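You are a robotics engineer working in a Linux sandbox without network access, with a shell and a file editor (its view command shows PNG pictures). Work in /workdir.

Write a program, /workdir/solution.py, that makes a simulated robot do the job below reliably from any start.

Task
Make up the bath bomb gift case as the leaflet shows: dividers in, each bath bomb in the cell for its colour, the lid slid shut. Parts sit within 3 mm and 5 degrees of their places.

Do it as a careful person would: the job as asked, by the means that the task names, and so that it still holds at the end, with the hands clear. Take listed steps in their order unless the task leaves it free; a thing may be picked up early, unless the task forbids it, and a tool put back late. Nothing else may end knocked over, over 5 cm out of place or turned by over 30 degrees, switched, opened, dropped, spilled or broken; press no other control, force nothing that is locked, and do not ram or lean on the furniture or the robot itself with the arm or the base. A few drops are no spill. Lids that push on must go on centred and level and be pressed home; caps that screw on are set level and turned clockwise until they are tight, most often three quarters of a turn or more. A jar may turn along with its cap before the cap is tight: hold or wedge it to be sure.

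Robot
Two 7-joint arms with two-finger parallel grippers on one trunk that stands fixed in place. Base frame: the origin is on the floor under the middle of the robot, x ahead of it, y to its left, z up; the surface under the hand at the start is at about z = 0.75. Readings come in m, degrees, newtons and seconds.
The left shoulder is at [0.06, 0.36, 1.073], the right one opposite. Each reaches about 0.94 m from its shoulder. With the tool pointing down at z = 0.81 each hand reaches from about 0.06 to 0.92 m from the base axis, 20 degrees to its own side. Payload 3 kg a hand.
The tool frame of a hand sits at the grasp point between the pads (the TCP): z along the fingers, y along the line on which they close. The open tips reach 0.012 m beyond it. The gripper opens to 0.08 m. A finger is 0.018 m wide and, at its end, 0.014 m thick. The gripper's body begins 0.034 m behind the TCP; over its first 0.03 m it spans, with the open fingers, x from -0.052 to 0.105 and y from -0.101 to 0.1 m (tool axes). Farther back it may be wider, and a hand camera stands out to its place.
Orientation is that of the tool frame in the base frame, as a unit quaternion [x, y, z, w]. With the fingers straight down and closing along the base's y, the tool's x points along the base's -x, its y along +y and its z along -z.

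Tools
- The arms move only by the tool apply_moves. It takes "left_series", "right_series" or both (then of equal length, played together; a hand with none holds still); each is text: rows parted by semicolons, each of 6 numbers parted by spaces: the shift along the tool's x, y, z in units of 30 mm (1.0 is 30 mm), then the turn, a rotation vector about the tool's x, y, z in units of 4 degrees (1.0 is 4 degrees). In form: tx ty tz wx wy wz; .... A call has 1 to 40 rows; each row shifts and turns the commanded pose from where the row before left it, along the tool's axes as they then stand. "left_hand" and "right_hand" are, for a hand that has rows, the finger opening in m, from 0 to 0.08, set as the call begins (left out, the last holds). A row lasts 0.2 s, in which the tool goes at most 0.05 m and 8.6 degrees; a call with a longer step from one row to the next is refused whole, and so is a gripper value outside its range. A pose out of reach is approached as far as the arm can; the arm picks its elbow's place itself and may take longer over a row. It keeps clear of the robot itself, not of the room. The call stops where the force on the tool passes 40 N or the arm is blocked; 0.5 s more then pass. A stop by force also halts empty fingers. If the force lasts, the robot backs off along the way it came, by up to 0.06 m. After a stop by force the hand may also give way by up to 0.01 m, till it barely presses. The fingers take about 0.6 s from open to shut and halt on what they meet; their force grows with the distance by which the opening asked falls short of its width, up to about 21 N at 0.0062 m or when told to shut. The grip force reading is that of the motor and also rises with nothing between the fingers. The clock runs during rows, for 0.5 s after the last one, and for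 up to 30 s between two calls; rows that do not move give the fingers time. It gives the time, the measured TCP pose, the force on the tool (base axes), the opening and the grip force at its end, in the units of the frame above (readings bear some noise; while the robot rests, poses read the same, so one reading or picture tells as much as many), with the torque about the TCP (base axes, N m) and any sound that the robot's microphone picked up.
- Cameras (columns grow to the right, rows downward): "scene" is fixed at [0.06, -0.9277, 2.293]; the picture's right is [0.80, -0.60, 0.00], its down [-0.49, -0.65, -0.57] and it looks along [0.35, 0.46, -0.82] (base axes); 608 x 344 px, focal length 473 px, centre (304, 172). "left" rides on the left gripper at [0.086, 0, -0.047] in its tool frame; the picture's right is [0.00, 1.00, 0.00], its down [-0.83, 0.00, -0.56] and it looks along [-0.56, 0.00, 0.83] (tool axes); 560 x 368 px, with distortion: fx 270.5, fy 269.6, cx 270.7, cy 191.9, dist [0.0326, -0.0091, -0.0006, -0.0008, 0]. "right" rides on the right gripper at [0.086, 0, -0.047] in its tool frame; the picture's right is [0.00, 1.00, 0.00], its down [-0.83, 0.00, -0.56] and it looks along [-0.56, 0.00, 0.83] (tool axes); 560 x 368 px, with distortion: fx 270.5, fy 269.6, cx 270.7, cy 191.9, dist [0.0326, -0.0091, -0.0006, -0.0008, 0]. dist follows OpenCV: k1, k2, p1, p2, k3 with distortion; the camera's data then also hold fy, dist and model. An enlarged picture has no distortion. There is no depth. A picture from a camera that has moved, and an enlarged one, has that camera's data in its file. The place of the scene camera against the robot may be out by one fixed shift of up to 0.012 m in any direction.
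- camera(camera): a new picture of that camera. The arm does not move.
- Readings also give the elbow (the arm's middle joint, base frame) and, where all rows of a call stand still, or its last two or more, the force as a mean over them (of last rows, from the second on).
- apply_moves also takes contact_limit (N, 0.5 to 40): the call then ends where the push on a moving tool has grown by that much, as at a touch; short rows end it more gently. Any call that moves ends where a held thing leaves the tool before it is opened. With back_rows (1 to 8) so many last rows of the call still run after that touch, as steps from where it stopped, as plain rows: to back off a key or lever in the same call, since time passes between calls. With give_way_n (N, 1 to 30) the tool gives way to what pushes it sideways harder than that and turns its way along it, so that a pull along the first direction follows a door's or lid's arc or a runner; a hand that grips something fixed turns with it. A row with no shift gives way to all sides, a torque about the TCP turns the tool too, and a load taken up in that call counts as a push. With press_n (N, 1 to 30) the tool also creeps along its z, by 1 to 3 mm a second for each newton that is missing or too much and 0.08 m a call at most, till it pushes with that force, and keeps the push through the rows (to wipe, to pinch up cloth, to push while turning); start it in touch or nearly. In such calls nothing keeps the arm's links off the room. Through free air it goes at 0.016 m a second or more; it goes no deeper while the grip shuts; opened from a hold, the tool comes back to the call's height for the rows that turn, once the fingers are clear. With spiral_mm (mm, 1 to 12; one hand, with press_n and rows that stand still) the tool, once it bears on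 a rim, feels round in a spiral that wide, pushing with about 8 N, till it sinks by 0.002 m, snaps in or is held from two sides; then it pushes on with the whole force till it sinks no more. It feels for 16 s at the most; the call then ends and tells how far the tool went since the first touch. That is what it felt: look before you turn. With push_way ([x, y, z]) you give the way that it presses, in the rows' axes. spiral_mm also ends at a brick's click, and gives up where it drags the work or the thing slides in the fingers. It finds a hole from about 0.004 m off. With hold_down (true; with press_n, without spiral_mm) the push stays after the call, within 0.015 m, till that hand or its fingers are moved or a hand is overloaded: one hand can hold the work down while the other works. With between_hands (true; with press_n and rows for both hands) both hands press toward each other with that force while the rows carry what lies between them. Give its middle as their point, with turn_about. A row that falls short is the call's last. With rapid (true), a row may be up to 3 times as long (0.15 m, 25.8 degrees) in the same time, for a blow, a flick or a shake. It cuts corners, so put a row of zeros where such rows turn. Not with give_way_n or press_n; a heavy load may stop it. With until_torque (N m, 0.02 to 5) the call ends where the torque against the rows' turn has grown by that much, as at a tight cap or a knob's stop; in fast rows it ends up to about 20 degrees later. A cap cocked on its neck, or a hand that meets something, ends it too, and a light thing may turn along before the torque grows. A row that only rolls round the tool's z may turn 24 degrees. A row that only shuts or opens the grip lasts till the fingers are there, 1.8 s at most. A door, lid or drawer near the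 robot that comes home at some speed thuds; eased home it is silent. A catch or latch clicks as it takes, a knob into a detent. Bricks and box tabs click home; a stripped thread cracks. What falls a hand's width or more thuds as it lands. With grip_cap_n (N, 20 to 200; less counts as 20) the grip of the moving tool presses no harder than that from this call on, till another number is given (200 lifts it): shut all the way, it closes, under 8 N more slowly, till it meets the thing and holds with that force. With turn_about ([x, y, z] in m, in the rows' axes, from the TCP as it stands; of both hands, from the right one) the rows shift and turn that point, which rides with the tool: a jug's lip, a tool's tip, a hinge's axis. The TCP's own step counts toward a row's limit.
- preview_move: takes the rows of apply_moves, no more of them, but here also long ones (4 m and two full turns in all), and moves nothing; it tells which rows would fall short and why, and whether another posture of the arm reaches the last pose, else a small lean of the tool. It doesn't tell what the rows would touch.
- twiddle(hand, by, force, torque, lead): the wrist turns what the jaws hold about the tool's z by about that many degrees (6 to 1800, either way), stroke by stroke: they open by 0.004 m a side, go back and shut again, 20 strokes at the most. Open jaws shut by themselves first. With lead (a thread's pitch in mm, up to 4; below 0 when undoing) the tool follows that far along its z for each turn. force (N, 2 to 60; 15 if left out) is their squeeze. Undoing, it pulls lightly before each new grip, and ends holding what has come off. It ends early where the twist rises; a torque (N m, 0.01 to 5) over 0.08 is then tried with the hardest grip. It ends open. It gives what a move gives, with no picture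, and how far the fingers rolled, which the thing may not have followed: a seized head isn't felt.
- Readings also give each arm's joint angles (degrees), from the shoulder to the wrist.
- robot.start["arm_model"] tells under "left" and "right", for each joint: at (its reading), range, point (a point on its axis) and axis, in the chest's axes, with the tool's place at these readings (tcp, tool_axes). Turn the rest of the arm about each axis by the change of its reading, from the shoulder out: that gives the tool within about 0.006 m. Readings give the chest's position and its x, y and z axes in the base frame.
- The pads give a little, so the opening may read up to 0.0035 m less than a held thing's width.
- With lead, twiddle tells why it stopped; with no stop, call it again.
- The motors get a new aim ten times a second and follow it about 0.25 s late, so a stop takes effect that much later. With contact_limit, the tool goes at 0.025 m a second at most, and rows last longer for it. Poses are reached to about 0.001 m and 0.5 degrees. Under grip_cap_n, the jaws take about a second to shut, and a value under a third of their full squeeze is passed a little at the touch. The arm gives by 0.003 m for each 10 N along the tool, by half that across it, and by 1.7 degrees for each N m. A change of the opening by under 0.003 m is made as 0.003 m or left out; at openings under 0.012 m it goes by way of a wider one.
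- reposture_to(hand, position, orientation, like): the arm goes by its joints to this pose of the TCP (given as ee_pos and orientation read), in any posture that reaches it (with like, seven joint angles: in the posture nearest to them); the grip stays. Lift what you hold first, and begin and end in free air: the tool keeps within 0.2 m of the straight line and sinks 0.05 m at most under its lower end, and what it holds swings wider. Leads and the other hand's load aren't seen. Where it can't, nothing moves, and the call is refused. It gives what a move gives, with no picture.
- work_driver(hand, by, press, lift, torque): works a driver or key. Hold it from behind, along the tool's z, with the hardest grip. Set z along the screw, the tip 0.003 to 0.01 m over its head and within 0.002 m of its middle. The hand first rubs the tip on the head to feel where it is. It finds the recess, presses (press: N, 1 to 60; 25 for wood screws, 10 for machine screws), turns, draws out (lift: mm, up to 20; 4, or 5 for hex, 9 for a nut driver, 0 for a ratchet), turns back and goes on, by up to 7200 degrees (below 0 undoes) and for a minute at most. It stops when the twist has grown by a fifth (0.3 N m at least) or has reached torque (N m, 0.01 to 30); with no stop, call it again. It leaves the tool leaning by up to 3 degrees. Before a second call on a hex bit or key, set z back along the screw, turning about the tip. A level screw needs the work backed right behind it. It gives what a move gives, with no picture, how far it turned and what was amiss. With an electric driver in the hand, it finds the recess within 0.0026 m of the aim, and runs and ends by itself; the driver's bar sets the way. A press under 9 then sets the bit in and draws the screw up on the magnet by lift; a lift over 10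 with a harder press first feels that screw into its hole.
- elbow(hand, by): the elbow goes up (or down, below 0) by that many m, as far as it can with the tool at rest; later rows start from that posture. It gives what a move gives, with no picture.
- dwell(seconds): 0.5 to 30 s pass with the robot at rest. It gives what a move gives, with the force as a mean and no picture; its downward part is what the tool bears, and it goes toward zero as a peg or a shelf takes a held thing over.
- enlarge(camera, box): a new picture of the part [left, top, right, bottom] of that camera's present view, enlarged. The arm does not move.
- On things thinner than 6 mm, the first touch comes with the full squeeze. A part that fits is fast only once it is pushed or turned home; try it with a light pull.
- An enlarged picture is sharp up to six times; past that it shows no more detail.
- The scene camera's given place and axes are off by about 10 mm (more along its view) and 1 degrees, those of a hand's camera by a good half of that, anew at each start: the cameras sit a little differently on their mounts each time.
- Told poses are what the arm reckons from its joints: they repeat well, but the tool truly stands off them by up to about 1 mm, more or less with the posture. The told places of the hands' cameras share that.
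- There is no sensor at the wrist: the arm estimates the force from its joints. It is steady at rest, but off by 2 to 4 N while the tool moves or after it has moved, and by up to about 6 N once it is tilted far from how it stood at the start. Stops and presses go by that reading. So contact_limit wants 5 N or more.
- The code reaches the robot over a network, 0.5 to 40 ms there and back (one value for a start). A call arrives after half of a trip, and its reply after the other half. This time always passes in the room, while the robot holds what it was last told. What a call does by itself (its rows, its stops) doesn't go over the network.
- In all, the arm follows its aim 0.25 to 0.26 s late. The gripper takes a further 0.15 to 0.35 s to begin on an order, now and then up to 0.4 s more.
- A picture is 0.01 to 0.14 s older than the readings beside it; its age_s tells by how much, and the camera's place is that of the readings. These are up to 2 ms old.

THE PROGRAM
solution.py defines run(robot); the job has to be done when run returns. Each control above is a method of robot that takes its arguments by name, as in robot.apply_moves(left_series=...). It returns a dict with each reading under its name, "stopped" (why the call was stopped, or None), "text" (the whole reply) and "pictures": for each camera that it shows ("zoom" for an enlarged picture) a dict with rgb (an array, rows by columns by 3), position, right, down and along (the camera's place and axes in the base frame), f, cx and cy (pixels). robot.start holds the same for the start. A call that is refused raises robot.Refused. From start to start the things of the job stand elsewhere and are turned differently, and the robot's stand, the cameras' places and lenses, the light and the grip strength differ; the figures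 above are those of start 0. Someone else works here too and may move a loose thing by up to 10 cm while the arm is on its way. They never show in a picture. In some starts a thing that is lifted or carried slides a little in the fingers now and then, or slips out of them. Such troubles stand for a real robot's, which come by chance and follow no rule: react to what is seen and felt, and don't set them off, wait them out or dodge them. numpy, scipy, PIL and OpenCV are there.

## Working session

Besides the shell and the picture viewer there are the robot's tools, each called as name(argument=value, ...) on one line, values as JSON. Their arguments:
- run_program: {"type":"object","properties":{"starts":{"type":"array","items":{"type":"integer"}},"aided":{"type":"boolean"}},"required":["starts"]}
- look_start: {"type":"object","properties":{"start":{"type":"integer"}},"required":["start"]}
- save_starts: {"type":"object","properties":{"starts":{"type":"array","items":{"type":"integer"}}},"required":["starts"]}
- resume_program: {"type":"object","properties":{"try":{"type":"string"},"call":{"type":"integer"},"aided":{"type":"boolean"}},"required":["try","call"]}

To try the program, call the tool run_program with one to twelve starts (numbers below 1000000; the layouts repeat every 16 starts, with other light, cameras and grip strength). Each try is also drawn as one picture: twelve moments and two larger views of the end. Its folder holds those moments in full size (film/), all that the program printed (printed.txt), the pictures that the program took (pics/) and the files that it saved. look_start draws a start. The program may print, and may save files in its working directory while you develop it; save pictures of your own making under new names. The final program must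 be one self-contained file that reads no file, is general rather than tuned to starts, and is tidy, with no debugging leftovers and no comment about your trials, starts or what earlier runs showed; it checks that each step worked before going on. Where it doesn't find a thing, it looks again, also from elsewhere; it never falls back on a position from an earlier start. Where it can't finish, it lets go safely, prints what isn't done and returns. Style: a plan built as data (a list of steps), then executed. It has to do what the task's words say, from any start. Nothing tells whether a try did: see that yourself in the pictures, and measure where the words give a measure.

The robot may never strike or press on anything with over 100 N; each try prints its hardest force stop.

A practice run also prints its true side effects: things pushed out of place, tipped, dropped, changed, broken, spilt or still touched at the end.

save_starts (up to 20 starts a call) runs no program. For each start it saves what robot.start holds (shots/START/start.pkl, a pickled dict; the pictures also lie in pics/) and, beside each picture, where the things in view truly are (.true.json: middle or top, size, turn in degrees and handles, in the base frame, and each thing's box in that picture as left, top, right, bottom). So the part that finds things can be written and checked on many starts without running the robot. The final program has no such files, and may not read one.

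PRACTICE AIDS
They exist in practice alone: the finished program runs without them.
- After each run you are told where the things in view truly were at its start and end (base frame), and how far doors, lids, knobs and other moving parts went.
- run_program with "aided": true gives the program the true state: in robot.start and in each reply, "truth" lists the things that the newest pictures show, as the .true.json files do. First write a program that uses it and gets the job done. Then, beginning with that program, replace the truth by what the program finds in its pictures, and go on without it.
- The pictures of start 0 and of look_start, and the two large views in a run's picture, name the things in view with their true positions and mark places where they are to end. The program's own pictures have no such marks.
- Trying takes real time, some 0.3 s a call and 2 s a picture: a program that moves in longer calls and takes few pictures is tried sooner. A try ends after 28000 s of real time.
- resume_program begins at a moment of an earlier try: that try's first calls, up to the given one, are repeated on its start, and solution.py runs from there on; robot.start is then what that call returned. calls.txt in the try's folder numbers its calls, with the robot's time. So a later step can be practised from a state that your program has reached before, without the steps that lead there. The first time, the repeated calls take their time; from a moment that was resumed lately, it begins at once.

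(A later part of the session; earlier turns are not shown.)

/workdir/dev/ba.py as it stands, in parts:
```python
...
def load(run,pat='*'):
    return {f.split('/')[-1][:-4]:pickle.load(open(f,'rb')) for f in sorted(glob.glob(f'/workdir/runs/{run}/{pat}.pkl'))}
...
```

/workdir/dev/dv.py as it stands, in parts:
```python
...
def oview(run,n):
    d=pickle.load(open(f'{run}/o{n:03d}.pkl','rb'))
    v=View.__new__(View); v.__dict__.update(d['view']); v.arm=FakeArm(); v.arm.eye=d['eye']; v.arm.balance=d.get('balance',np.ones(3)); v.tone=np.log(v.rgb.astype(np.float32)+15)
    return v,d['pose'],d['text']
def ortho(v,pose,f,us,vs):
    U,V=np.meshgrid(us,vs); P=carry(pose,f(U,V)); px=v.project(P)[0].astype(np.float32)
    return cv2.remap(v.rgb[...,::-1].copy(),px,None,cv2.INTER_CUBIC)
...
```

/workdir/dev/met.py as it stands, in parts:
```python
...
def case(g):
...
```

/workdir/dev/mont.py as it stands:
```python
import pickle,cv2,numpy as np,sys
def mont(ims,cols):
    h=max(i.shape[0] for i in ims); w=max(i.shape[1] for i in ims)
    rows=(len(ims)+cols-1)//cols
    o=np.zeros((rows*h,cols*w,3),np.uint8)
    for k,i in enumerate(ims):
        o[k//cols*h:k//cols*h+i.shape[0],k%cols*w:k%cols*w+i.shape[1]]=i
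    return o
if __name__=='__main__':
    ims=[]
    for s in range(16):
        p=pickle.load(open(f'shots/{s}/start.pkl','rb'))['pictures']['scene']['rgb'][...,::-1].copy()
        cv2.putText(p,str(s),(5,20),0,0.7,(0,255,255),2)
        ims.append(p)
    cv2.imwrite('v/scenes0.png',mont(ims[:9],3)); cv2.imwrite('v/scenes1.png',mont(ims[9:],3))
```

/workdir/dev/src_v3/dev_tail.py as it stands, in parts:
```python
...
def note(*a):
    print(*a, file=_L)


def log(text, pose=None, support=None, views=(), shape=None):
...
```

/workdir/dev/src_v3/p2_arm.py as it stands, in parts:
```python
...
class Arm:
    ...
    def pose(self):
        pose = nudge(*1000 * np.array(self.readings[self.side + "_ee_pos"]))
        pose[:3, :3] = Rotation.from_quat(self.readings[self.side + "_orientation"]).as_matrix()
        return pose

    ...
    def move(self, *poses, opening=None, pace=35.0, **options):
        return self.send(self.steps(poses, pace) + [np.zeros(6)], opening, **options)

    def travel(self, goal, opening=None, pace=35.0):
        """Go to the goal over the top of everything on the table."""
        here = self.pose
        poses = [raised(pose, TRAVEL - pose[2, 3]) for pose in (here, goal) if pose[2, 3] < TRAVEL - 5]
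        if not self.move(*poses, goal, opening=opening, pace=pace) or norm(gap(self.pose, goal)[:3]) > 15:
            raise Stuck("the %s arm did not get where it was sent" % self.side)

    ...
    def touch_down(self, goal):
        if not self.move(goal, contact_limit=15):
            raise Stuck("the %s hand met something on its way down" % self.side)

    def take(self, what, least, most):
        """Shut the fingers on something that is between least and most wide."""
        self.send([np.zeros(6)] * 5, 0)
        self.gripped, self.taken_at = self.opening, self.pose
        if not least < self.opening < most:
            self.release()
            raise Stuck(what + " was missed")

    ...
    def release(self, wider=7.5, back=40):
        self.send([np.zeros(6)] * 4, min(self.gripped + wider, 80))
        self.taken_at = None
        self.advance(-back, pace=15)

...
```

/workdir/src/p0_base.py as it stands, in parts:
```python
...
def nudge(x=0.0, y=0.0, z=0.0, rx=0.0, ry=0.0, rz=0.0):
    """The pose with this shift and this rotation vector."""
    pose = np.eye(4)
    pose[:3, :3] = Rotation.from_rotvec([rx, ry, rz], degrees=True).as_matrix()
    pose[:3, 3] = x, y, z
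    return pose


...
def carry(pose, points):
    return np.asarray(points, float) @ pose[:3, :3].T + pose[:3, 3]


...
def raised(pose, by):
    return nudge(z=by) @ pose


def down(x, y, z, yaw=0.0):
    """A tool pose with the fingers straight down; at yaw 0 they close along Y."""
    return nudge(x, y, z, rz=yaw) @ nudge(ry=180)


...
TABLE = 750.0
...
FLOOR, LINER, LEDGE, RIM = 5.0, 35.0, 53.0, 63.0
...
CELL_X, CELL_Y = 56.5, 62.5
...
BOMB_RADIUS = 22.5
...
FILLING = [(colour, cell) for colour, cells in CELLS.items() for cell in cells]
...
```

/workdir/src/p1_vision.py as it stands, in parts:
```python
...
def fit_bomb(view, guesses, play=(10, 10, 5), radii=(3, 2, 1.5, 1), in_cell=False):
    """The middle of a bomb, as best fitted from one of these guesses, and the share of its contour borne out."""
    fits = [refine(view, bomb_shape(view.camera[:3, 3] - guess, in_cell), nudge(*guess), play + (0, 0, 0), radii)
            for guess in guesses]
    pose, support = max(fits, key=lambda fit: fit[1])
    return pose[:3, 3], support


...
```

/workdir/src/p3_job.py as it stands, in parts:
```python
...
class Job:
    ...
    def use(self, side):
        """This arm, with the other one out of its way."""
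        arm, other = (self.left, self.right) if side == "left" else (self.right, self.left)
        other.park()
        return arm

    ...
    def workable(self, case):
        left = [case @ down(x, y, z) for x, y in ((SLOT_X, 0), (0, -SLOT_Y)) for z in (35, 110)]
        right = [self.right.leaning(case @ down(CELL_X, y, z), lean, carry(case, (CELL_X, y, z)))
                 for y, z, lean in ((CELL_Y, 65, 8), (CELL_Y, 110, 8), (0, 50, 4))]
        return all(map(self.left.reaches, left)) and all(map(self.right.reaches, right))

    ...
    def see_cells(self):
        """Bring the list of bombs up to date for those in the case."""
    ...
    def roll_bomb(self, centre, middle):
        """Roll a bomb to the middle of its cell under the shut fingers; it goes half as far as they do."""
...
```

View /workdir/v/a.png

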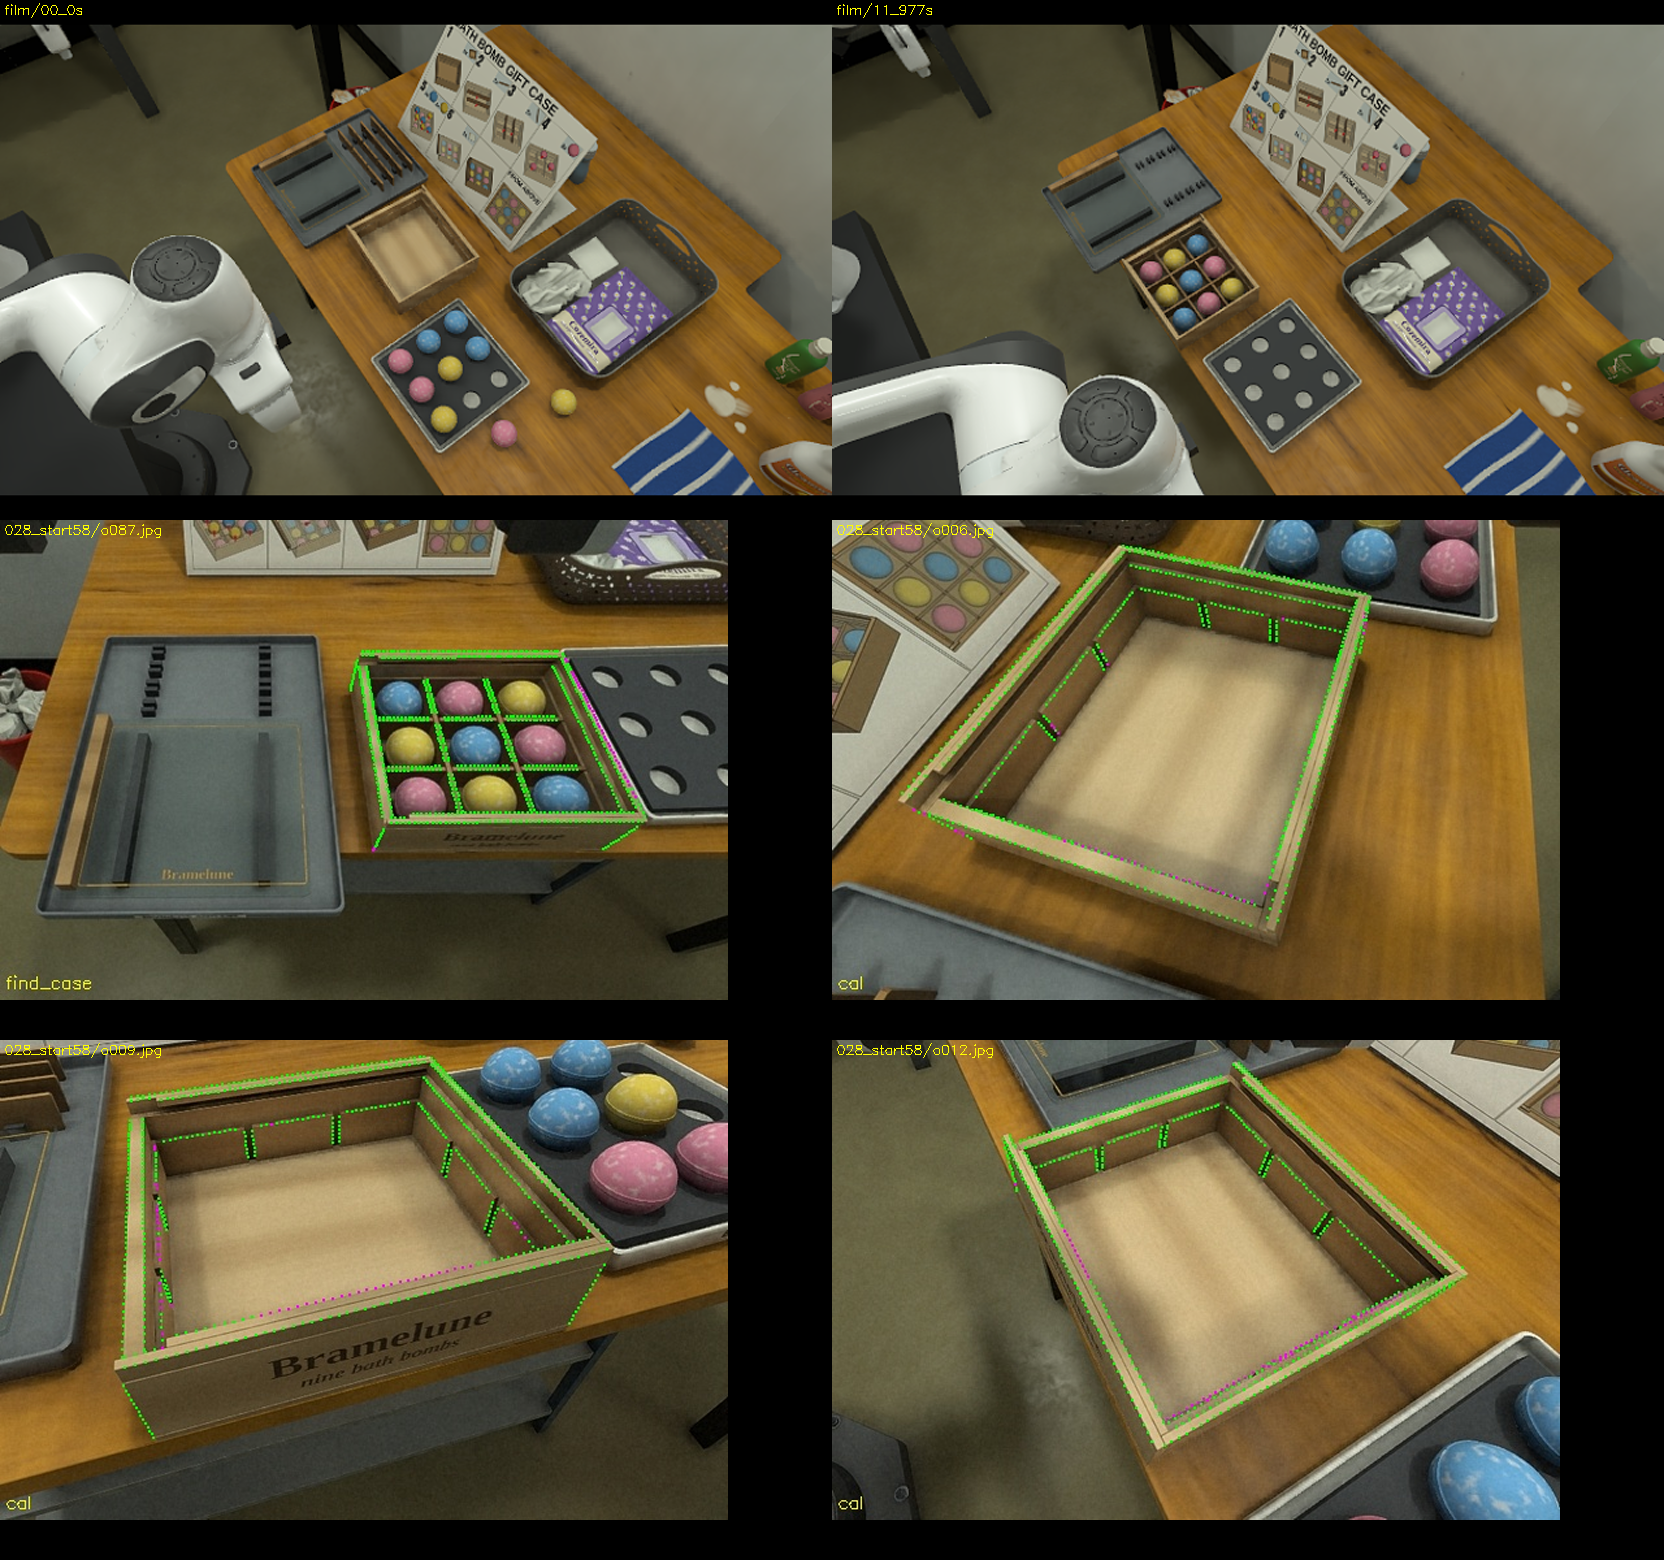

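```bash
cd /workdir; for r in runs/02[2-8]_start*; do n=$(grep -c "^offsets" $r/log.txt); [ $n -gt 1 ] && { echo "== $r $(grep 'calibrated right' $r/log.txt | sed 's/.*miss//') home $(grep 'calibrated left' $r/log.txt | head -1| sed 's/.*miss//')"; grep "^offsets" $r/log.txt | head -4; }; done | cut -c1-170; ls -d runs/*_start{10,26,42,58}
```

```text
== runs/023_start40  home 
offsets [[-0.5, -2.8], [-0.5, 0.1], [-1.2, 2.1], [0.4, 0.3], [3.0, -0.1], [0.2, 1.0], [0.4, 0.6], [-0.1, 2.1], [-3.5, -0.5]]
offsets [[0.9, -2.4], [-0.6, 0.0], [-1.6, 1.5], [0.4, 0.4], [0.2, -0.3], [0.2, 1.0], [0.4, 0.6], [-0.3, -0.3], [-0.2, 0.4]]
offsets [[-0.7, 0.2], [-0.6, -0.1], [-0.7, 0.1], [0.5, 0.4], [0.0, -0.6], [0.2, 1.0], [2.9, 2.9], [-0.2, -0.3], [-0.2, 0.4]]
offsets [[-0.7, 0.2], [-0.7, -0.0], [-0.8, 0.0], [0.4, 0.3], [-0.1, -0.6], [0.2, 1.0], [-0.1, -0.4], [-0.3, -0.2], [-0.2, 0.4]]
== runs/024_start34  0.3 [619.71  16.24 749.38] yaw 0.53 sup 0.89  home  0.4 [760.03  16.26 749.3 ] yaw 2.37 sup 0.81 
offsets [[0.3, 0.3], [3.4, -0.2], [0.7, 0.0], [-0.0, -0.1], [-0.4, -0.3], [3.5, 1.1], [0.3, 0.6], [1.0, -0.4], [-0.6, 0.8]]
offsets [[0.3, 0.4], [0.3, -0.1], [0.8, 0.1], [-0.0, -0.1], [-0.3, -0.3], [-0.0, 0.3], [0.3, 0.6], [1.0, -0.4], [-0.7, 0.8]]
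== runs/024_start48  0.6 [ 660.45 -114.78  751.96] yaw 0.07 sup 0.90  home  0.3 [ 753.   -115.07  749.38] yaw -0.06 sup 0.89 
offsets [[-0.6, -1.5], [-0.5, 1.3], [-0.4, -0.9], [0.5, -0.9], [-0.4, -1.8], [0.1, -2.8], [0.9, 0.1], [-0.3, -1.4], [-0.3, -1.0]]
offsets [[-0.7, -1.6], [-0.5, 1.3], [-0.4, -0.9], [0.5, -0.9], [-0.1, -0.0], [-0.1, 0.5], [0.9, 0.0], [-0.3, -1.4], [-0.3, -1.0]]
== runs/024_start50  0.4 [692.66  17.96 750.72] yaw -0.02 sup 0.85  home  0.3 [760.41  16.56 750.65] yaw 2.34 sup 0.88 
offsets [[0.2, 0.5], [-0.6, 0.4], [1.8, 0.4], [0.0, 0.4], [0.3, 0.2], [2.9, 0.4], [0.3, -0.7], [0.9, 0.7], [1.5, 0.1]]
offsets [[0.1, 0.5], [-0.7, 0.4], [0.3, -0.1], [-0.1, 0.3], [0.3, 0.2], [-0.4, -0.2], [0.4, -0.6], [0.9, 0.6], [1.5, 0.0]]
== runs/024_start54  0.5 [595.02 -41.19 750.03] yaw -1.18 sup 0.90  home  0.4 [594.49 -42.   751.02] yaw -1.38 sup 0.89 
offsets [[1.1, 1.9], [0.3, -0.3], [0.5, -0.3], [0.0, -0.7], [-0.3, 0.0], [0.3, -0.4], [0.3, -0.9], [0.3, -0.8], [0.3, 0.2]]
offsets [[-0.2, -0.0], [0.3, -0.3], [0.5, -0.3], [0.1, -0.6], [-0.3, 0.0], [0.3, -0.3], [0.3, -0.9], [0.3, -0.7], [0.3, 0.2]]
== runs/024_start55  0.4 [657.63  69.09 749.45] yaw 0.19 sup 0.88  home  0.8 [723.68  69.2  750.11] yaw 15.23 sup 0.86 
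offsets [[0.1, 0.9], [0.1, 0.7], [1.2, 1.4], [-0.2, 0.5], [-0.1, 0.4], [0.2, 0.0], [-0.5, 0.1], [0.6, 0.3], [-0.6, -0.0]]
offsets [[0.0, 0.9], [-0.1, 0.7], [-0.0, -0.3], [-0.2, 0.5], [-0.1, 0.4], [0.2, 0.0], [-0.4, 0.0], [0.5, 0.2], [-0.6, -0.1]]
== runs/026_start16  0.4 [ 660.22 -113.97  750.  ] yaw 0.24   home  0.4 [ 753.37 -115.37  750.  ] yaw -0.05  
offsets [[1.7, -0.4], [0.3, 0.3], [3.9, -0.5], [0.7, 0.3], [0.7, -0.1], [-0.1, -0.0], [1.9, -1.1], [1.8, 0.4], [-0.0, -0.4]]
offsets [[1.7, -0.4], [0.5, 0.2], [0.3, 0.2], [0.7, 0.3], [0.7, -0.3], [-0.1, -0.1], [-0.1, -0.4], [-0.0, 0.1], [-0.2, -0.3]]
== runs/026_start26  0.3 [674.31 -96.15 750.  ] yaw 0.13   home  0.2 [802.37 -95.83 750.  ] yaw -2.32  
offsets [[0.4, 0.7], [-0.5, 0.1], [0.8, 0.1], [1.0, -0.4], [-0.0, 0.0], [0.7, -0.0], [0.3, -0.4], [1.4, 1.2], [0.1, 0.6]]
offsets [[0.6, 0.8], [-0.4, 0.3], [0.9, 0.1], [1.1, -0.3], [-0.0, 0.1], [0.7, -0.0], [0.4, -0.4], [-0.1, 0.4], [0.1, 0.6]]
== runs/026_start31  0.9 [674.18 -97.08 750.  ] yaw 0.36   home  0.4 [710.63 -95.47 750.  ] yaw -3.32  
offsets [[-0.0, 0.1], [0.6, 0.3], [1.8, -0.5], [0.3, -0.6], [0.1, -0.2], [-0.2, -0.3], [0.0, -0.6], [3.0, -0.3], [0.5, 0.3]]
offsets [[-0.0, 0.2], [0.5, 0.3], [-0.0, 0.2], [0.2, -0.6], [0.1, -0.2], [-0.2, -0.4], [0.0, -0.7], [-0.0, -0.3], [0.5, 0.3]]
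== runs/028_start57  0.6 [642.85  89.93 750.  ] yaw -0.02   home  0.4 [760.44  90.2  750.  ] yaw 5.47  
offsets [[1.7, -1.4], [4.0, -0.0], [3.9, 0.9], [0.6, -0.3], [3.7, 0.7], [0.9, 0.2], [2.2, 0.7], [3.7, 0.3], [-0.1, -0.3]]
offsets [[0.1, 0.0], [-0.1, -0.0], [0.0, 0.5], [0.6, -0.3], [0.1, -0.4], [1.0, 0.1], [0.1, 0.1], [0.9, -0.0], [-0.0, -0.3]]
== runs/028_start58  0.4 [675.18 -96.4  750.  ] yaw 0.36   home  0.5 [801.87 -95.12 750.  ] yaw -2.13  
offsets [[0.3, 0.0], [3.2, 0.3], [-0.2, -0.2], [0.0, 0.8], [-0.5, -0.0], [3.4, 0.3], [3.3, -0.6], [0.8, -0.2], [-0.3, 0.5]]
offsets [[-1.2, -1.4], [-0.6, -0.8], [-1.3, -1.2], [-1.1, -0.5], [-2.1, -1.5], [-0.9, -1.1], [-0.9, -0.9], [-0.2, -1.2], [-1.6, -0.6]]
offsets [[-0.8, -0.5], [-1.5, -1.7], [-1.6, -2.2], [-2.1, -1.4], [-1.0, -1.0], [-1.4, -1.7], [-1.8, -1.9], [-0.7, -2.0], [-2.3, -1.4]]
offsets [[-2.1, -1.7], [-0.0, 0.2], [0.7, 1.8], [-0.6, -0.6], [-3.0, -2.9], [1.3, 1.7], [-1.0, -0.8], [0.9, 0.7], [0.0, -0.4]]
== runs/028_start59  0.3 [595.99 107.23 750.  ] yaw 6.44   home  0.2 [595.95 107.74 750.  ] yaw 6.58  
offsets [[2.0, -0.2], [-0.9, 0.8], [1.4, 0.7], [0.1, 0.3], [0.9, 0.2], [-2.2, 0.0], [-0.8, 0.6], [-1.8, -0.5], [0.0, -0.2]]
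offsets [[-0.4, 0.4], [-0.9, 0.8], [1.4, 0.7], [0.1, 0.3], [0.9, 0.2], [0.5, 0.3], [-0.8, 0.6], [0.1, -0.3], [-0.0, -0.2]]
== runs/028_start60  0.4 [670.38  51.73 750.  ] yaw 0.04   home  0.5 [706.82  49.54 750.  ] yaw -3.22  
offsets [[-3.5, -0.8], [3.3, -0.8], [0.2, -0.0], [-1.5, 0.6], [-0.5, -0.9], [-2.0, 0.2], [-1.6, 0.9], [1.9, 0.9], [1.4, -0.3]]
offsets [[-0.7, 0.2], [0.1, 0.3], [0.2, -0.1], [-1.5, 0.6], [-0.5, -0.9], [-0.2, 0.2], [0.4, 0.0], [0.0, -0.2], [1.4, -0.3]]
== runs/028_start64  0.3 [ 660.26 -113.94  750.  ] yaw 0.26   home  0.4 [ 753.08 -114.46  750.  ] yaw 0.01  
offsets [[3.8, 0.1], [0.2, -0.2], [0.7, 0.9], [3.7, 0.3], [-0.3, -0.1], [2.4, -0.0], [0.3, 0.3], [-1.1, 0.6], [-0.4, 0.2]]
offsets [[-0.5, 0.0], [0.1, -0.3], [0.7, 0.9], [-0.1, 0.6], [-0.4, -0.2], [-0.3, -0.1], [0.3, 0.3], [-1.2, 0.7], [-0.4, 0.2]]
== runs/028_start67  0.6 [669.74  49.89 750.  ] yaw 0.14   home  0.8 [699.31  49.98 750.  ] yaw -0.14  
offsets [[-0.1, -0.1], [-2.1, -1.5], [0.9, -0.4], [3.8, -0.4], [2.9, -0.3], [1.6, 0.0], [3.8, -0.9], [1.9, -0.4], [3.6, -0.3]]
offsets [[-0.1, -0.0], [-0.2, -0.2], [0.9, -0.3], [-0.0, -0.2], [-0.7, -0.1], [1.5, 0.0], [0.4, -0.1], [0.4, -0.5], [-0.1, -0.1]]
runs/004_start10
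runs/011_start26
runs/016_start26
runs/020_start26
runs/025_start26
runs/026_start26
runs/027_start26
runs/028_start58ls: cannot access 'runs/*_start42': No such file or directory
```

```bash
cd /workdir; cat > dev/lay.py <<'E'
exec(open('/workdir/dev/dv.py').read())
exec(open('/workdir/src/p2_arm.py').read()); exec(open('/workdir/src/p3_job.py').read())
class R:
    Refused=Exception
for s in range(16):
    st=pickle.load(open(f'/workdir/shots/{s}/start.pkl','rb'))
    r=R(); r.start=st; job=Job(r)
    f=sorted(glob.glob(f'/workdir/shots/{s}/pics/*scene*.true.json'))[0]
    T=json.load(open(f)); T=T if isinstance(T,list) else T.get('things',T)
    g=lambda n:[t for t in T if n in t['name']][0]
    c,t,w=g('case'),g('grey kit'),g('white kit')
    goal=nudge(c['centre'][0]*1e3,c['centre'][1]*1e3,TABLE)
    while not job.workable(nudge(x=4)@goal): goal=nudge(x=-2)@goal
    P=lambda t:'(%4.0f %4.0f %4.0f)'%(t['centre'][0]*1e3,t['centre'][1]*1e3,t['yaw']+90)
    print(s,'case',P(c),'tray',P(t),'white',P(w),w['size'],'goal %.0f'%goal[0,3],'margin to tray edge %.0f'%(goal[0,3]-94-(t['centre'][0]*1e3-160)),'dy %.0f %.0f'%((t['centre'][1]-c['centre'][1])*1e3,(w['centre'][1]-c['centre'][1])*1e3), job.left.shoulder.round())
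E
python3 dev/lay.py
```

```text
Traceback (most recent call last):
  File "/workdir/dev/lay.py", line 11, in <module>
    c,t,w=g('case'),g('grey kit'),g('white kit')
                    ~^^^^^^^^^^^^
  File "/workdir/dev/lay.py", line 10, in <lambda>
    g=lambda n:[t for t in T if n in t['name']][0]
               ~~~~~~~~~~~~~~~~~~~~~~~~~~~~~~~~^^^
IndexError: list index out of range
```

```bash
cd /workdir; python3 - <<'E'
import re
s=open('dev/lay.py').read()
s=s.replace("""    f=sorted(glob.glob(f'/workdir/shots/{s}/pics/*scene*.true.json'))[0]
    T=json.load(open(f)); T=T if isinstance(T,list) else T.get('things',T)
    g=lambda n:[t for t in T if n in t['name']][0]""","""    T=[]
    for f in sorted(glob.glob(f'/workdir/shots/{s}/pics/*.true.json')):
        x=json.load(open(f)); T+=x if isinstance(x,list) else x.get('things',x)
    g=lambda n:([t for t in T if n in t['name']]+[dict(centre=[np.nan]*3,yaw=np.nan,size=None)])[0]""")
open('dev/lay.py','w').write(s)
E
python3 dev/lay.py
```

```text
0 case ( 753 -115    0) tray ( nan  nan  nan) white ( 650 -349    0) [0.215, 0.215, 0.018] goal 659 margin to tray edge nan dy nan -234 [  60.  360. 1073.]
1 case ( 662   92   -2) tray ( 632  362   -3) white ( nan  nan  nan) None goal 638 margin to tray edge 72 dy 270 nan [  60.  360. 1073.]
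2 case ( 760   16    2) tray ( 685  265    0) white ( nan  nan  nan) None goal 692 margin to tray edge 73 dy 249 nan [  60.  360. 1073.]
3 case ( 700   50    0) tray ( nan  nan  nan) white ( 621 -187   -5) [0.215, 0.215, 0.018] goal 670 margin to tray edge nan dy nan -237 [  60.  360. 1073.]
4 case ( 727  113  -15) tray ( 692  399   -1) white ( nan  nan  nan) None goal 621 margin to tray edge -5 dy 286 nan [  60.  360. 1073.]
5 case ( 724   61    0) tray ( nan  nan  nan) white ( 655 -190   -4) [0.215, 0.215, 0.018] goal 662 margin to tray edge nan dy nan -251 [  60.  360. 1073.]
6 case ( 595  -41   -1) tray ( nan  nan  nan) white ( 561 -289    3) [0.215, 0.215, 0.018] goal 595 margin to tray edge nan dy nan -248 [  60.  360. 1073.]
7 case ( 724   69   15) tray ( 683  348    3) white ( nan  nan  nan) None goal 656 margin to tray edge 39 dy 279 nan [  60.  360. 1073.]
8 case ( 781   14    0) tray ( nan  nan  nan) white ( 684 -230   -1) [0.215, 0.215, 0.018] goal 693 margin to tray edge nan dy nan -244 [  60.  360. 1073.]
9 case ( 761   91    6) tray ( nan  nan  nan) white ( 697 -189    5) [0.215, 0.215, 0.018] goal 639 margin to tray edge nan dy nan -280 [  60.  360. 1073.]
10 case ( 802  -96   -2) tray ( nan  nan  nan) white ( 715 -346    1) [0.215, 0.215, 0.018] goal 674 margin to tray edge nan dy nan -250 [  60.  360. 1073.]
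11 case ( 596  107    6) tray ( nan  nan  nan) white ( 545 -150    0) [0.215, 0.215, 0.018] goal 596 margin to tray edge nan dy nan -257 [  60.  360. 1073.]
12 case ( 707   49   -3) tray ( nan  nan  nan) white ( 653 -191    0) [0.215, 0.215, 0.018] goal 671 margin to tray edge nan dy nan -240 [  60.  360. 1073.]
13 case ( 590  109    1) tray ( 581  366    1) white ( nan  nan  nan) None goal 590 margin to tray edge 75 dy 257 nan [  60.  360. 1073.]
14 case ( 732 -101   -8) tray ( nan  nan  nan) white ( 628 -374   -2) [0.215, 0.215, 0.018] goal 670 margin to tray edge nan dy nan -273 [  60.  360. 1073.]
15 case ( 710  -96   -3) tray ( 684  193    3) white ( nan  nan  nan) None goal 674 margin to tray edge 56 dy 289 nan [  60.  360. 1073.]
```

```bash
cd /workdir; cat > dev/edge.py <<'E'
exec(open('/workdir/dev/dv.py').read())
import re
ims=[]
for L in range(16):
    runs=[r for r in sorted(glob.glob('/workdir/runs/02[4-8]_start*')) if int(r.split('start')[1])%16==L]
    run=runs[-1]; log=open(run+'/log.txt').read()
    m=re.findall(r'^tray \[\s*(\S+)\s+(\S+).*#(\d+)',log,re.M)
    cal=re.findall(r'^calibrated right.*\[\s*(\S+)\s+(\S+)\s+\S+\s*\] yaw',log,re.M)[0]
    n=int(m[1][2]); v,pose,_=oview(run,n)
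    n0=int(m[0][2]); v,_,_=oview(run,n0)
    tx,ty=pose[0,3],pose[1,3]
    us=np.arange(ty+220,ty-380,-1.5); vs=np.arange(tx+30,tx-260,-1.5)
    im=ortho(v,np.eye(4),lambda U,V:np.dstack([V,U,0*U+TABLE]),us,vs)
    for d in (-160,-180,-200,-220): im[int((30-d)/1.5),::3]=(0,255,0)
    cv2.putText(im,'L%d tray %.0f %.0f case %s %s'%(L,tx,ty,cal[0],cal[1]),(4,14),0,0.45,(0,255,255),1)
    print(L,run[-11:],'tray %.0f %.0f'%(tx,ty),'case',cal,'near wall - tray centre %.0f'%(float(cal[0])-94-tx), 'dy %.0f'%(ty-float(cal[1])))
    ims.append(im[:193,:400])
cv2.imwrite('/workdir/v/a.png',mont(ims,4))
E
python3 dev/edge.py
```

```text
0 028_start64 tray 685 166 case ('660.26', '-113.94') near wall - tray centre -119 dy 280
1 028_start65 tray 632 362 case ('638.67', '93.64') near wall - tray centre -87 dy 268
2 028_start66 tray 686 265 case ('692.57', '15.52') near wall - tray centre -88 dy 249
3 028_start67 tray 681 325 case ('669.74', '49.89') near wall - tray centre -105 dy 275
4 028_start68 tray 693 399 case ('621.53', '111.82') near wall - tray centre -166 dy 287
5 024_start53 tray 690 331 case ('664.12', '61.16') near wall - tray centre -120 dy 270
6 024_start54 tray 592 212 case ('595.02', '-41.19') near wall - tray centre -91 dy 253
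7 027_start23 tray 685 348 case ('655.6', '67.99') near wall - tray centre -123 dy 280
8 027_start24 tray 734 261 case ('694.83', '14.31') near wall - tray centre -133 dy 247
9 028_start57 tray 731 353 case ('642.85', '89.93') near wall - tray centre -182 dy 263
10 028_start58 tray 785 166 case ('675.18', '-96.4') near wall - tray centre -204 dy 262
11 028_start59 tray 586 366 case ('595.99', '107.23') near wall - tray centre -84 dy 258
12 028_start60 tray 686 315 case ('670.38', '51.73') near wall - tray centre -110 dy 264
13 028_start61 tray 582 367 case ('589.42', '109.32') near wall - tray centre -86 dy 258
14 028_start62 tray 682 180 case ('670.85', '-101.96') near wall - tray centre -106 dy 282
15 028_start63 tray 686 192 case ('673.6', '-95.96') near wall - tray centre -106 dy 288
```

View /workdir/v/a.png

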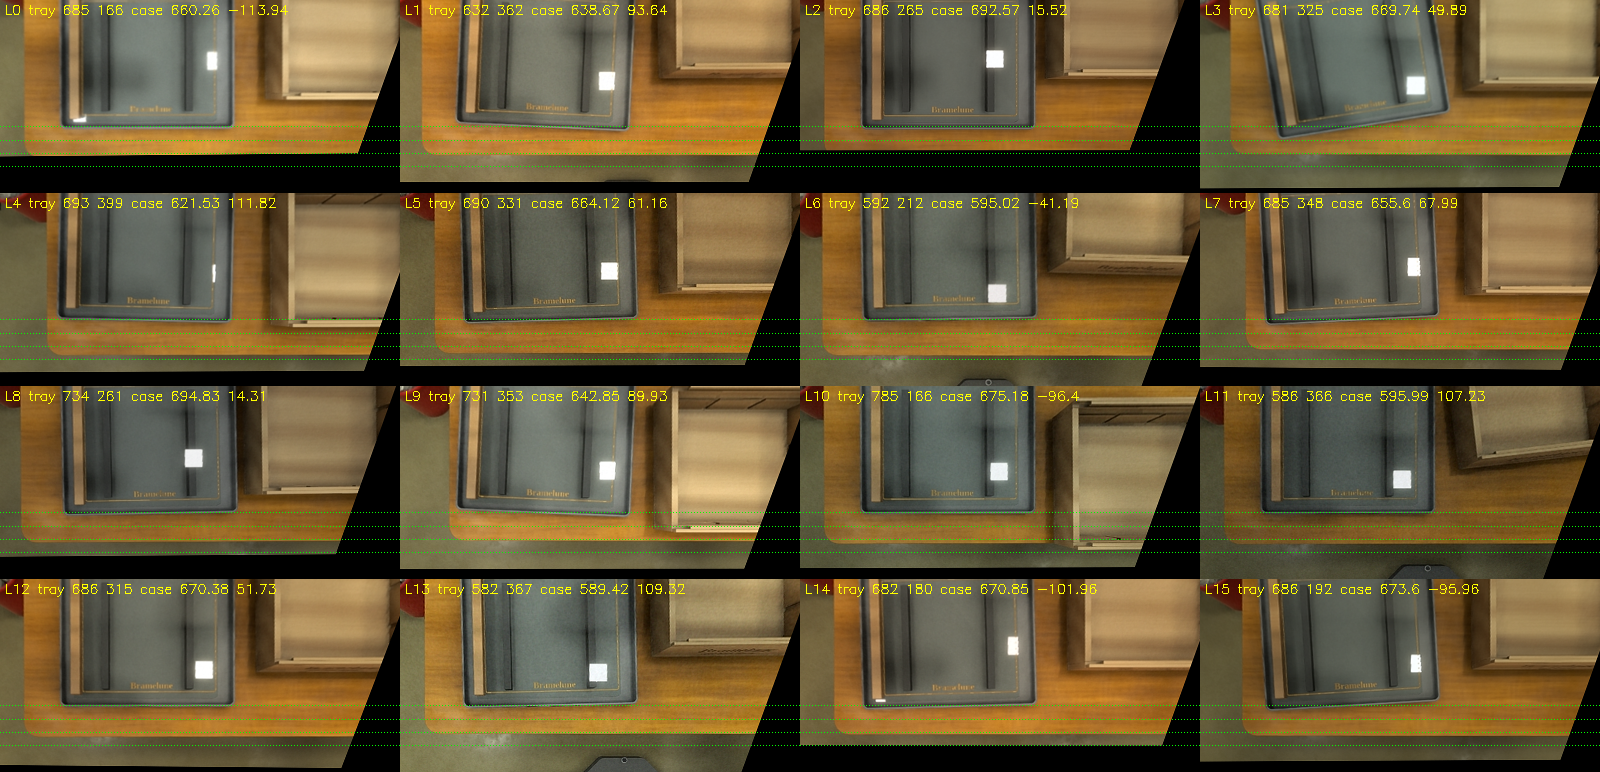

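```bash
cd /workdir; cat dev/resume.py; cat dev/build.sh; cat dev/x2.py; ls dev
```

```text
"""resume.py RUN 'step name' [extra.py] -> builds solution.py that starts at this step; prints the call number"""
import sys,re,pickle,subprocess,numpy as np
run,step='/workdir/runs/'+sys.argv[1],sys.argv[2]
L=open(run+'/log.txt').read(); head=L[:L.index('===== '+step)]
t=float(re.findall(r't=([\d.]+)',head)[-1])
calls=[l.split() for l in open(run+'/calls.txt')]
call=[int(c[0]) for c in calls if c[3]=='apply_moves' and abs(float(c[1])-t)<0.11][-1]
cal=pickle.load(open(run+'/cal.pkl','rb'))
n=re.findall(r'\n(?:see_case|find_case).*#(\d+)',head)[-1]; case=pickle.load(open(f'{run}/o{n}.pkl','rb'))['pose']
n=re.findall(r'\ntray.*#(\d+)',head); tray=pickle.load(open(f'{run}/o{n[-1]}.pkl','rb'))['pose'].tolist() if n else None
am=pickle.load(open('/workdir/shots/0/start.pkl','rb'))['arm_model']
open('/workdir/dev/xr.py','w').write(f'''
class _P:
    def __init__(s, r):
        s.r, s.start = r, dict(r.start)
        s.start["pictures"] = {{side: r.camera(camera=side)["pictures"][side] for side in ("left", "right")}}
        s.start.setdefault("arm_model", {{k: dict(point=[None, p]) for k, p in {[(k,list(map(float,am[k]['point'][1]))) for k in ('left','right')]}}})
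    def __getattr__(s, k): return getattr(s.r, k)
_run, _init = run, Job.__init__
_first = [s[0] for s in PLAN].index({step!r})
def _resumed(self, robot):
    _init(self, robot)
    for arm, e, b in zip((self.left, self.right), {[e.tolist() for e in cal['eyes']]}, {[b.tolist() for b in cal['bal']]}):
        arm.eye, arm.balance, arm.calibrated = np.array(e), np.array(b), True
    self.case = self.case_home = np.array({case.tolist()})
    self.tray = self.tray_home = np.array({tray})
    self.dividers = [(a[0], nudge(a[2], a[3], 37, rz=a[4])) for _, f, a in _DONE if f is Job.fit_divider]
Job.__init__ = _resumed
_DONE, PLAN = PLAN[:_first], [("find the tray", Job.find_tray, ())][:{int('-t' in sys.argv)}] + PLAN[_first:]
def run(robot): _run(_P(robot))
''')
subprocess.run(['/workdir/dev/build.sh','dev','dev/xr.py']+[a for a in sys.argv[3:] if a!='-t'],cwd='/workdir')
print('call',call)
#!/bin/bash
# build.sh dev|final [extra files]
cd /workdir
if [ "$1" = final ]; then cat src/p[0-9]_*.py | grep -v '#DEV' > solution.py
else shift; cat src/p[0-9]_*.py src/dev_tail.py "$@" > solution.py; fi
python3 -c "import ast;ast.parse(open('solution.py').read())" && wc -l solution.py
PLAN = PLAN[:9]
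ba.py
build.sh
cal16.pkl
calstudy.pkl
dv.py
ed.py
edge.py
ends.py
ex1.py
ex2.py
ex3.py
ex4.py
ex5.py
ex6.py
kin.py
lay.py
lg.sh
lib0.py
m.py
met.py
met1.pkl
met1.py
met2.py
mont.py
resume.py
src_v1
src_v2
src_v3
t1.py
t10.py
t2.py
t3.py
t4.py
t5.py
t58.py
t6.py
t7.py
t8.py
t9.py
t_cal.py
t_cal2.py
t_cell.py
t_cell2.py
t_lid.py
t_lid2.py
t_tray.py
t_tray2.py
x1.py
x2.py
x3.py
xr.py
```

```bash
cd /workdir; cat > dev/x4.py <<'E'
def _measure(job, tag):
    view = job.see_cells()
    middles = [carry(job.case, (x * CELL_X, y * CELL_Y, FLOOR + BOMB_RADIUS)) for _, (x, y) in FILLING]
    around = np.array([(x, y, 0) for x in (-2.5, 0, 2.5) for y in (-4, 0, 4)])
    centres = [fit_bomb(view, middle + around, (10, 10, 0.1), in_cell=True)[0] for middle in middles]
    note("OFF", tag, job.right.readings["t"], job.case[:2, 3].round(1), (np.array(centres) - middles)[:, :2].round(1).tolist())
    return centres, middles
def _twice(job, tag):
    _measure(job, tag); job.right.robot.dwell(seconds=20)
    return _measure(job, tag + " +20")
def _shift(job, by):
    arm = job.use("left"); hold = down(-28, 99, LEDGE - 1)
    arm.travel(raised(job.case @ hold, 60), opening=22); arm.touch_down(job.case @ hold)
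    arm.take("wall", 5, 13); arm.move(nudge(x=by) @ job.case @ hold, pace=2); arm.release(); job.case = nudge(x=by) @ job.case
def _exp(job):
    c, m = _twice(job, "start")
    for k in (1, 5, 6):
        job.roll_bomb(c[k], m[k]); c, m = _twice(job, "rolled %d" % k)
    for by in (10, -20):
        _shift(job, by); c, m = _twice(job, "shifted %d" % by)
        for k in (1, 5):
            job.roll_bomb(c[k], m[k])
        c, m = _twice(job, "rolled")
PLAN = [("exp", _exp, ())]
TRIES = 1
E
python3 dev/resume.py 028_start58 'check all the cells' dev/x4.py
```

```text
1327 solution.py
call 352
```

resume_program(try="028_start58", call=352, aided=true)

```text
start 58: the program ran to its end; ended at 743 s after 99 calls; force stops 0; side effects: none; picture: runs/029_start58/film.png
truly, at the start (base frame, m): wooden gift case middle [0.802, -0.096, 0.781], turned -92.0 degrees; long divider middle [0.869, 0.165, 0.77], turned -90.0 degrees; short divider middle [0.925, 0.165, 0.77], turned -90.0 degrees; long divider middle [0.841, 0.165, 0.77], turned -90.0 degrees; short divider middle [0.897, 0.165, 0.77], turned -90.0 degrees; pink bath bomb middle [0.648, -0.281, 0.78], turned -89.0 degrees; pink bath bomb middle [0.649, -0.347, 0.78], turned -89.0 degrees; yellow bath bomb middle [0.651, -0.413, 0.78], turned -89.0 degrees; blue bath bomb middle [0.714, -0.28, 0.78], turned -89.0 degrees; yellow bath bomb middle [0.715, -0.346, 0.78], turned -89.0 degrees; pink bath bomb middle [0.725, -0.493, 0.772], turned -154.0 degrees; blue bath bomb middle [0.78, -0.278, 0.78], turned -89.0 degrees; blue bath bomb middle [0.781, -0.344, 0.78], turned -89.0 degrees; yellow bath bomb middle [0.849, -0.512, 0.772], turned 169.0 degrees; sliding lid middle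 [0.725, 0.168, 0.782], turned -90.0 degrees; white kit tray middle [0.715, -0.346, 0.759], turned -89.0 degrees
truly, at the end (base frame, m): wooden gift case middle [0.663, -0.097, 0.781], turned -90.0 degrees; long divider middle [0.634, -0.097, 0.771], turned -90.0 degrees; short divider middle [0.662, -0.065, 0.771], turned 0.0 degrees; long divider middle [0.691, -0.096, 0.771], turned -90.0 degrees; short divider middle [0.663, -0.128, 0.771], turned 1.0 degrees; pink bath bomb middle [0.719, -0.098, 0.777], turned -57.0 degrees; pink bath bomb middle [0.605, -0.035, 0.777], turned -57.0 degrees; yellow bath bomb middle [0.607, -0.099, 0.777], turned -87.0 degrees; blue bath bomb middle [0.662, -0.097, 0.777], turned -68.0 degrees; yellow bath bomb middle [0.663, -0.034, 0.777], turned -88.0 degrees; pink bath bomb middle [0.663, -0.161, 0.777], turned -153.0 degrees; blue bath bomb middle [0.718, -0.035, 0.777], turned -63.0 degrees; blue bath bomb middle [0.606, -0.159, 0.777], turned -88.0 degrees; yellow bath bomb middle [0.719, -0.159, 0.777], turned 169.0 degrees; sliding lid middle [0.623, 0.167, 0.782], turned -90.0 degrees; white kit tray middle [0.715, -0.345, 0.759], turned -88.0 degrees
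```

```bash
cd /workdir; grep "^OFF\|STUCK\|STOP" runs/029_start58/log.txt | cut -c1-220
```

```text
OFF start 437.2 [674.8 -96.1] [[0.3, 0.0], [3.2, 0.3], [-0.2, -0.2], [0.0, 0.7], [-0.5, -0.1], [3.4, 0.3], [3.3, -0.6], [0.8, -0.1], [-0.3, 0.5]]
OFF start +20 460.1 [674.7 -96. ] [[0.3, 0.0], [3.2, 0.3], [-0.2, -0.2], [0.0, 0.7], [-0.5, -0.0], [3.4, 0.4], [3.3, -0.6], [0.9, -0.1], [-0.3, 0.5]]
OFF rolled 1 470.0 [674.7 -95.8] [[-0.4, -0.7], [-0.2, -0.2], [-0.7, -0.7], [-0.6, 0.1], [-1.3, -0.8], [3.1, 0.1], [2.6, -1.3], [0.4, -0.7], [-1.0, -0.1]]
OFF rolled 1 +20 492.9 [674.7 -95.9] [[-0.4, -0.7], [-0.2, -0.2], [-0.7, -0.7], [-0.6, 0.1], [-1.3, -0.7], [3.1, 0.1], [2.6, -1.3], [0.4, -0.6], [-1.0, -0.1]]
OFF rolled 5 502.9 [674.5 -96.1] [[-0.4, -0.7], [-0.2, -0.2], [-0.6, -0.6], [-0.6, 0.1], [-1.3, -0.8], [-0.4, 0.3], [2.6, -1.3], [0.4, -0.7], [-0.9, -0.0]]
OFF rolled 5 +20 525.9 [674.8 -95.8] [[-0.4, -0.7], [-0.2, -0.2], [-0.6, -0.7], [-0.6, 0.1], [-1.3, -0.8], [-0.4, 0.3], [2.5, -1.3], [0.5, -0.6], [-0.9, -0.1]]
OFF rolled 6 535.6 [674.8 -95.8] [[-1.0, -1.3], [-0.8, -0.8], [-1.2, -1.1], [-1.1, -0.4], [-1.9, -1.3], [-0.9, -0.2], [-0.1, 0.0], [-0.1, -1.2], [-1.5, -0.6]]
OFF rolled 6 +20 558.6 [674.5 -96.1] [[-1.0, -1.3], [-0.8, -0.8], [-1.2, -1.1], [-1.1, -0.4], [-1.9, -1.3], [-1.0, -0.2], [-0.0, 0.0], [-0.1, -1.2], [-1.6, -0.6]]
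OFF shifted 10 584.8 [682.4 -97. ] [[-0.9, -1.5], [-0.5, -0.8], [-1.4, -1.3], [-0.9, -0.5], [-1.6, -1.6], [-0.7, -0.0], [0.3, -0.1], [0.1, -1.2], [-1.6, -0.8]]
OFF shifted 10 +20 607.6 [682.4 -96.9] [[-0.8, -1.5], [-0.4, -0.8], [-1.3, -1.2], [-0.9, -0.5], [-1.5, -1.6], [-0.8, -0.0], [0.4, -0.1], [0.1, -1.2], [-1.6, -0.8]]
OFF rolled 624.8 [682.1 -96.8] [[-0.8, -1.5], [-0.4, 0.2], [-1.3, -1.2], [-0.9, -0.6], [-1.5, -1.6], [-0.5, 0.2], [0.3, -0.1], [0.1, -1.2], [-1.6, -0.8]]
OFF rolled +20 647.8 [682.2 -97. ] [[-0.8, -1.5], [-0.3, 0.2], [-1.3, -1.2], [-0.8, -0.5], [-1.5, -1.6], [-0.5, 0.1], [0.4, -0.1], [0.2, -1.2], [-1.6, -0.8]]
OFF shifted -20 674.5 [663.  -96.9] [[-0.1, -1.4], [0.1, -0.1], [0.0, -1.7], [-0.5, -0.7], [-0.9, -1.5], [0.5, -0.3], [0.8, -0.2], [0.5, -1.6], [-0.5, -0.6]]
OFF shifted -20 +20 697.4 [663. -97.] [[-0.1, -1.4], [0.1, -0.1], [-0.2, -1.4], [-0.4, -0.7], [-0.9, -1.6], [0.5, -0.4], [0.8, -0.2], [0.6, -1.6], [-0.4, -0.6]]
OFF rolled 714.8 [663.  -96.9] [[-0.1, -1.4], [-0.1, -0.2], [-0.2, -1.5], [-0.4, -0.7], [-0.9, -1.6], [-0.6, 0.2], [0.8, -0.2], [0.7, -1.6], [-0.4, -0.6]]
OFF rolled +20 737.8 [663.  -96.7] [[-0.1, -1.4], [-0.1, -0.2], [0.1, -1.7], [-0.4, -0.7], [-0.9, -1.5], [-0.6, 0.1], [0.9, -0.2], [0.6, -1.6], [-0.4, -0.6]]
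```

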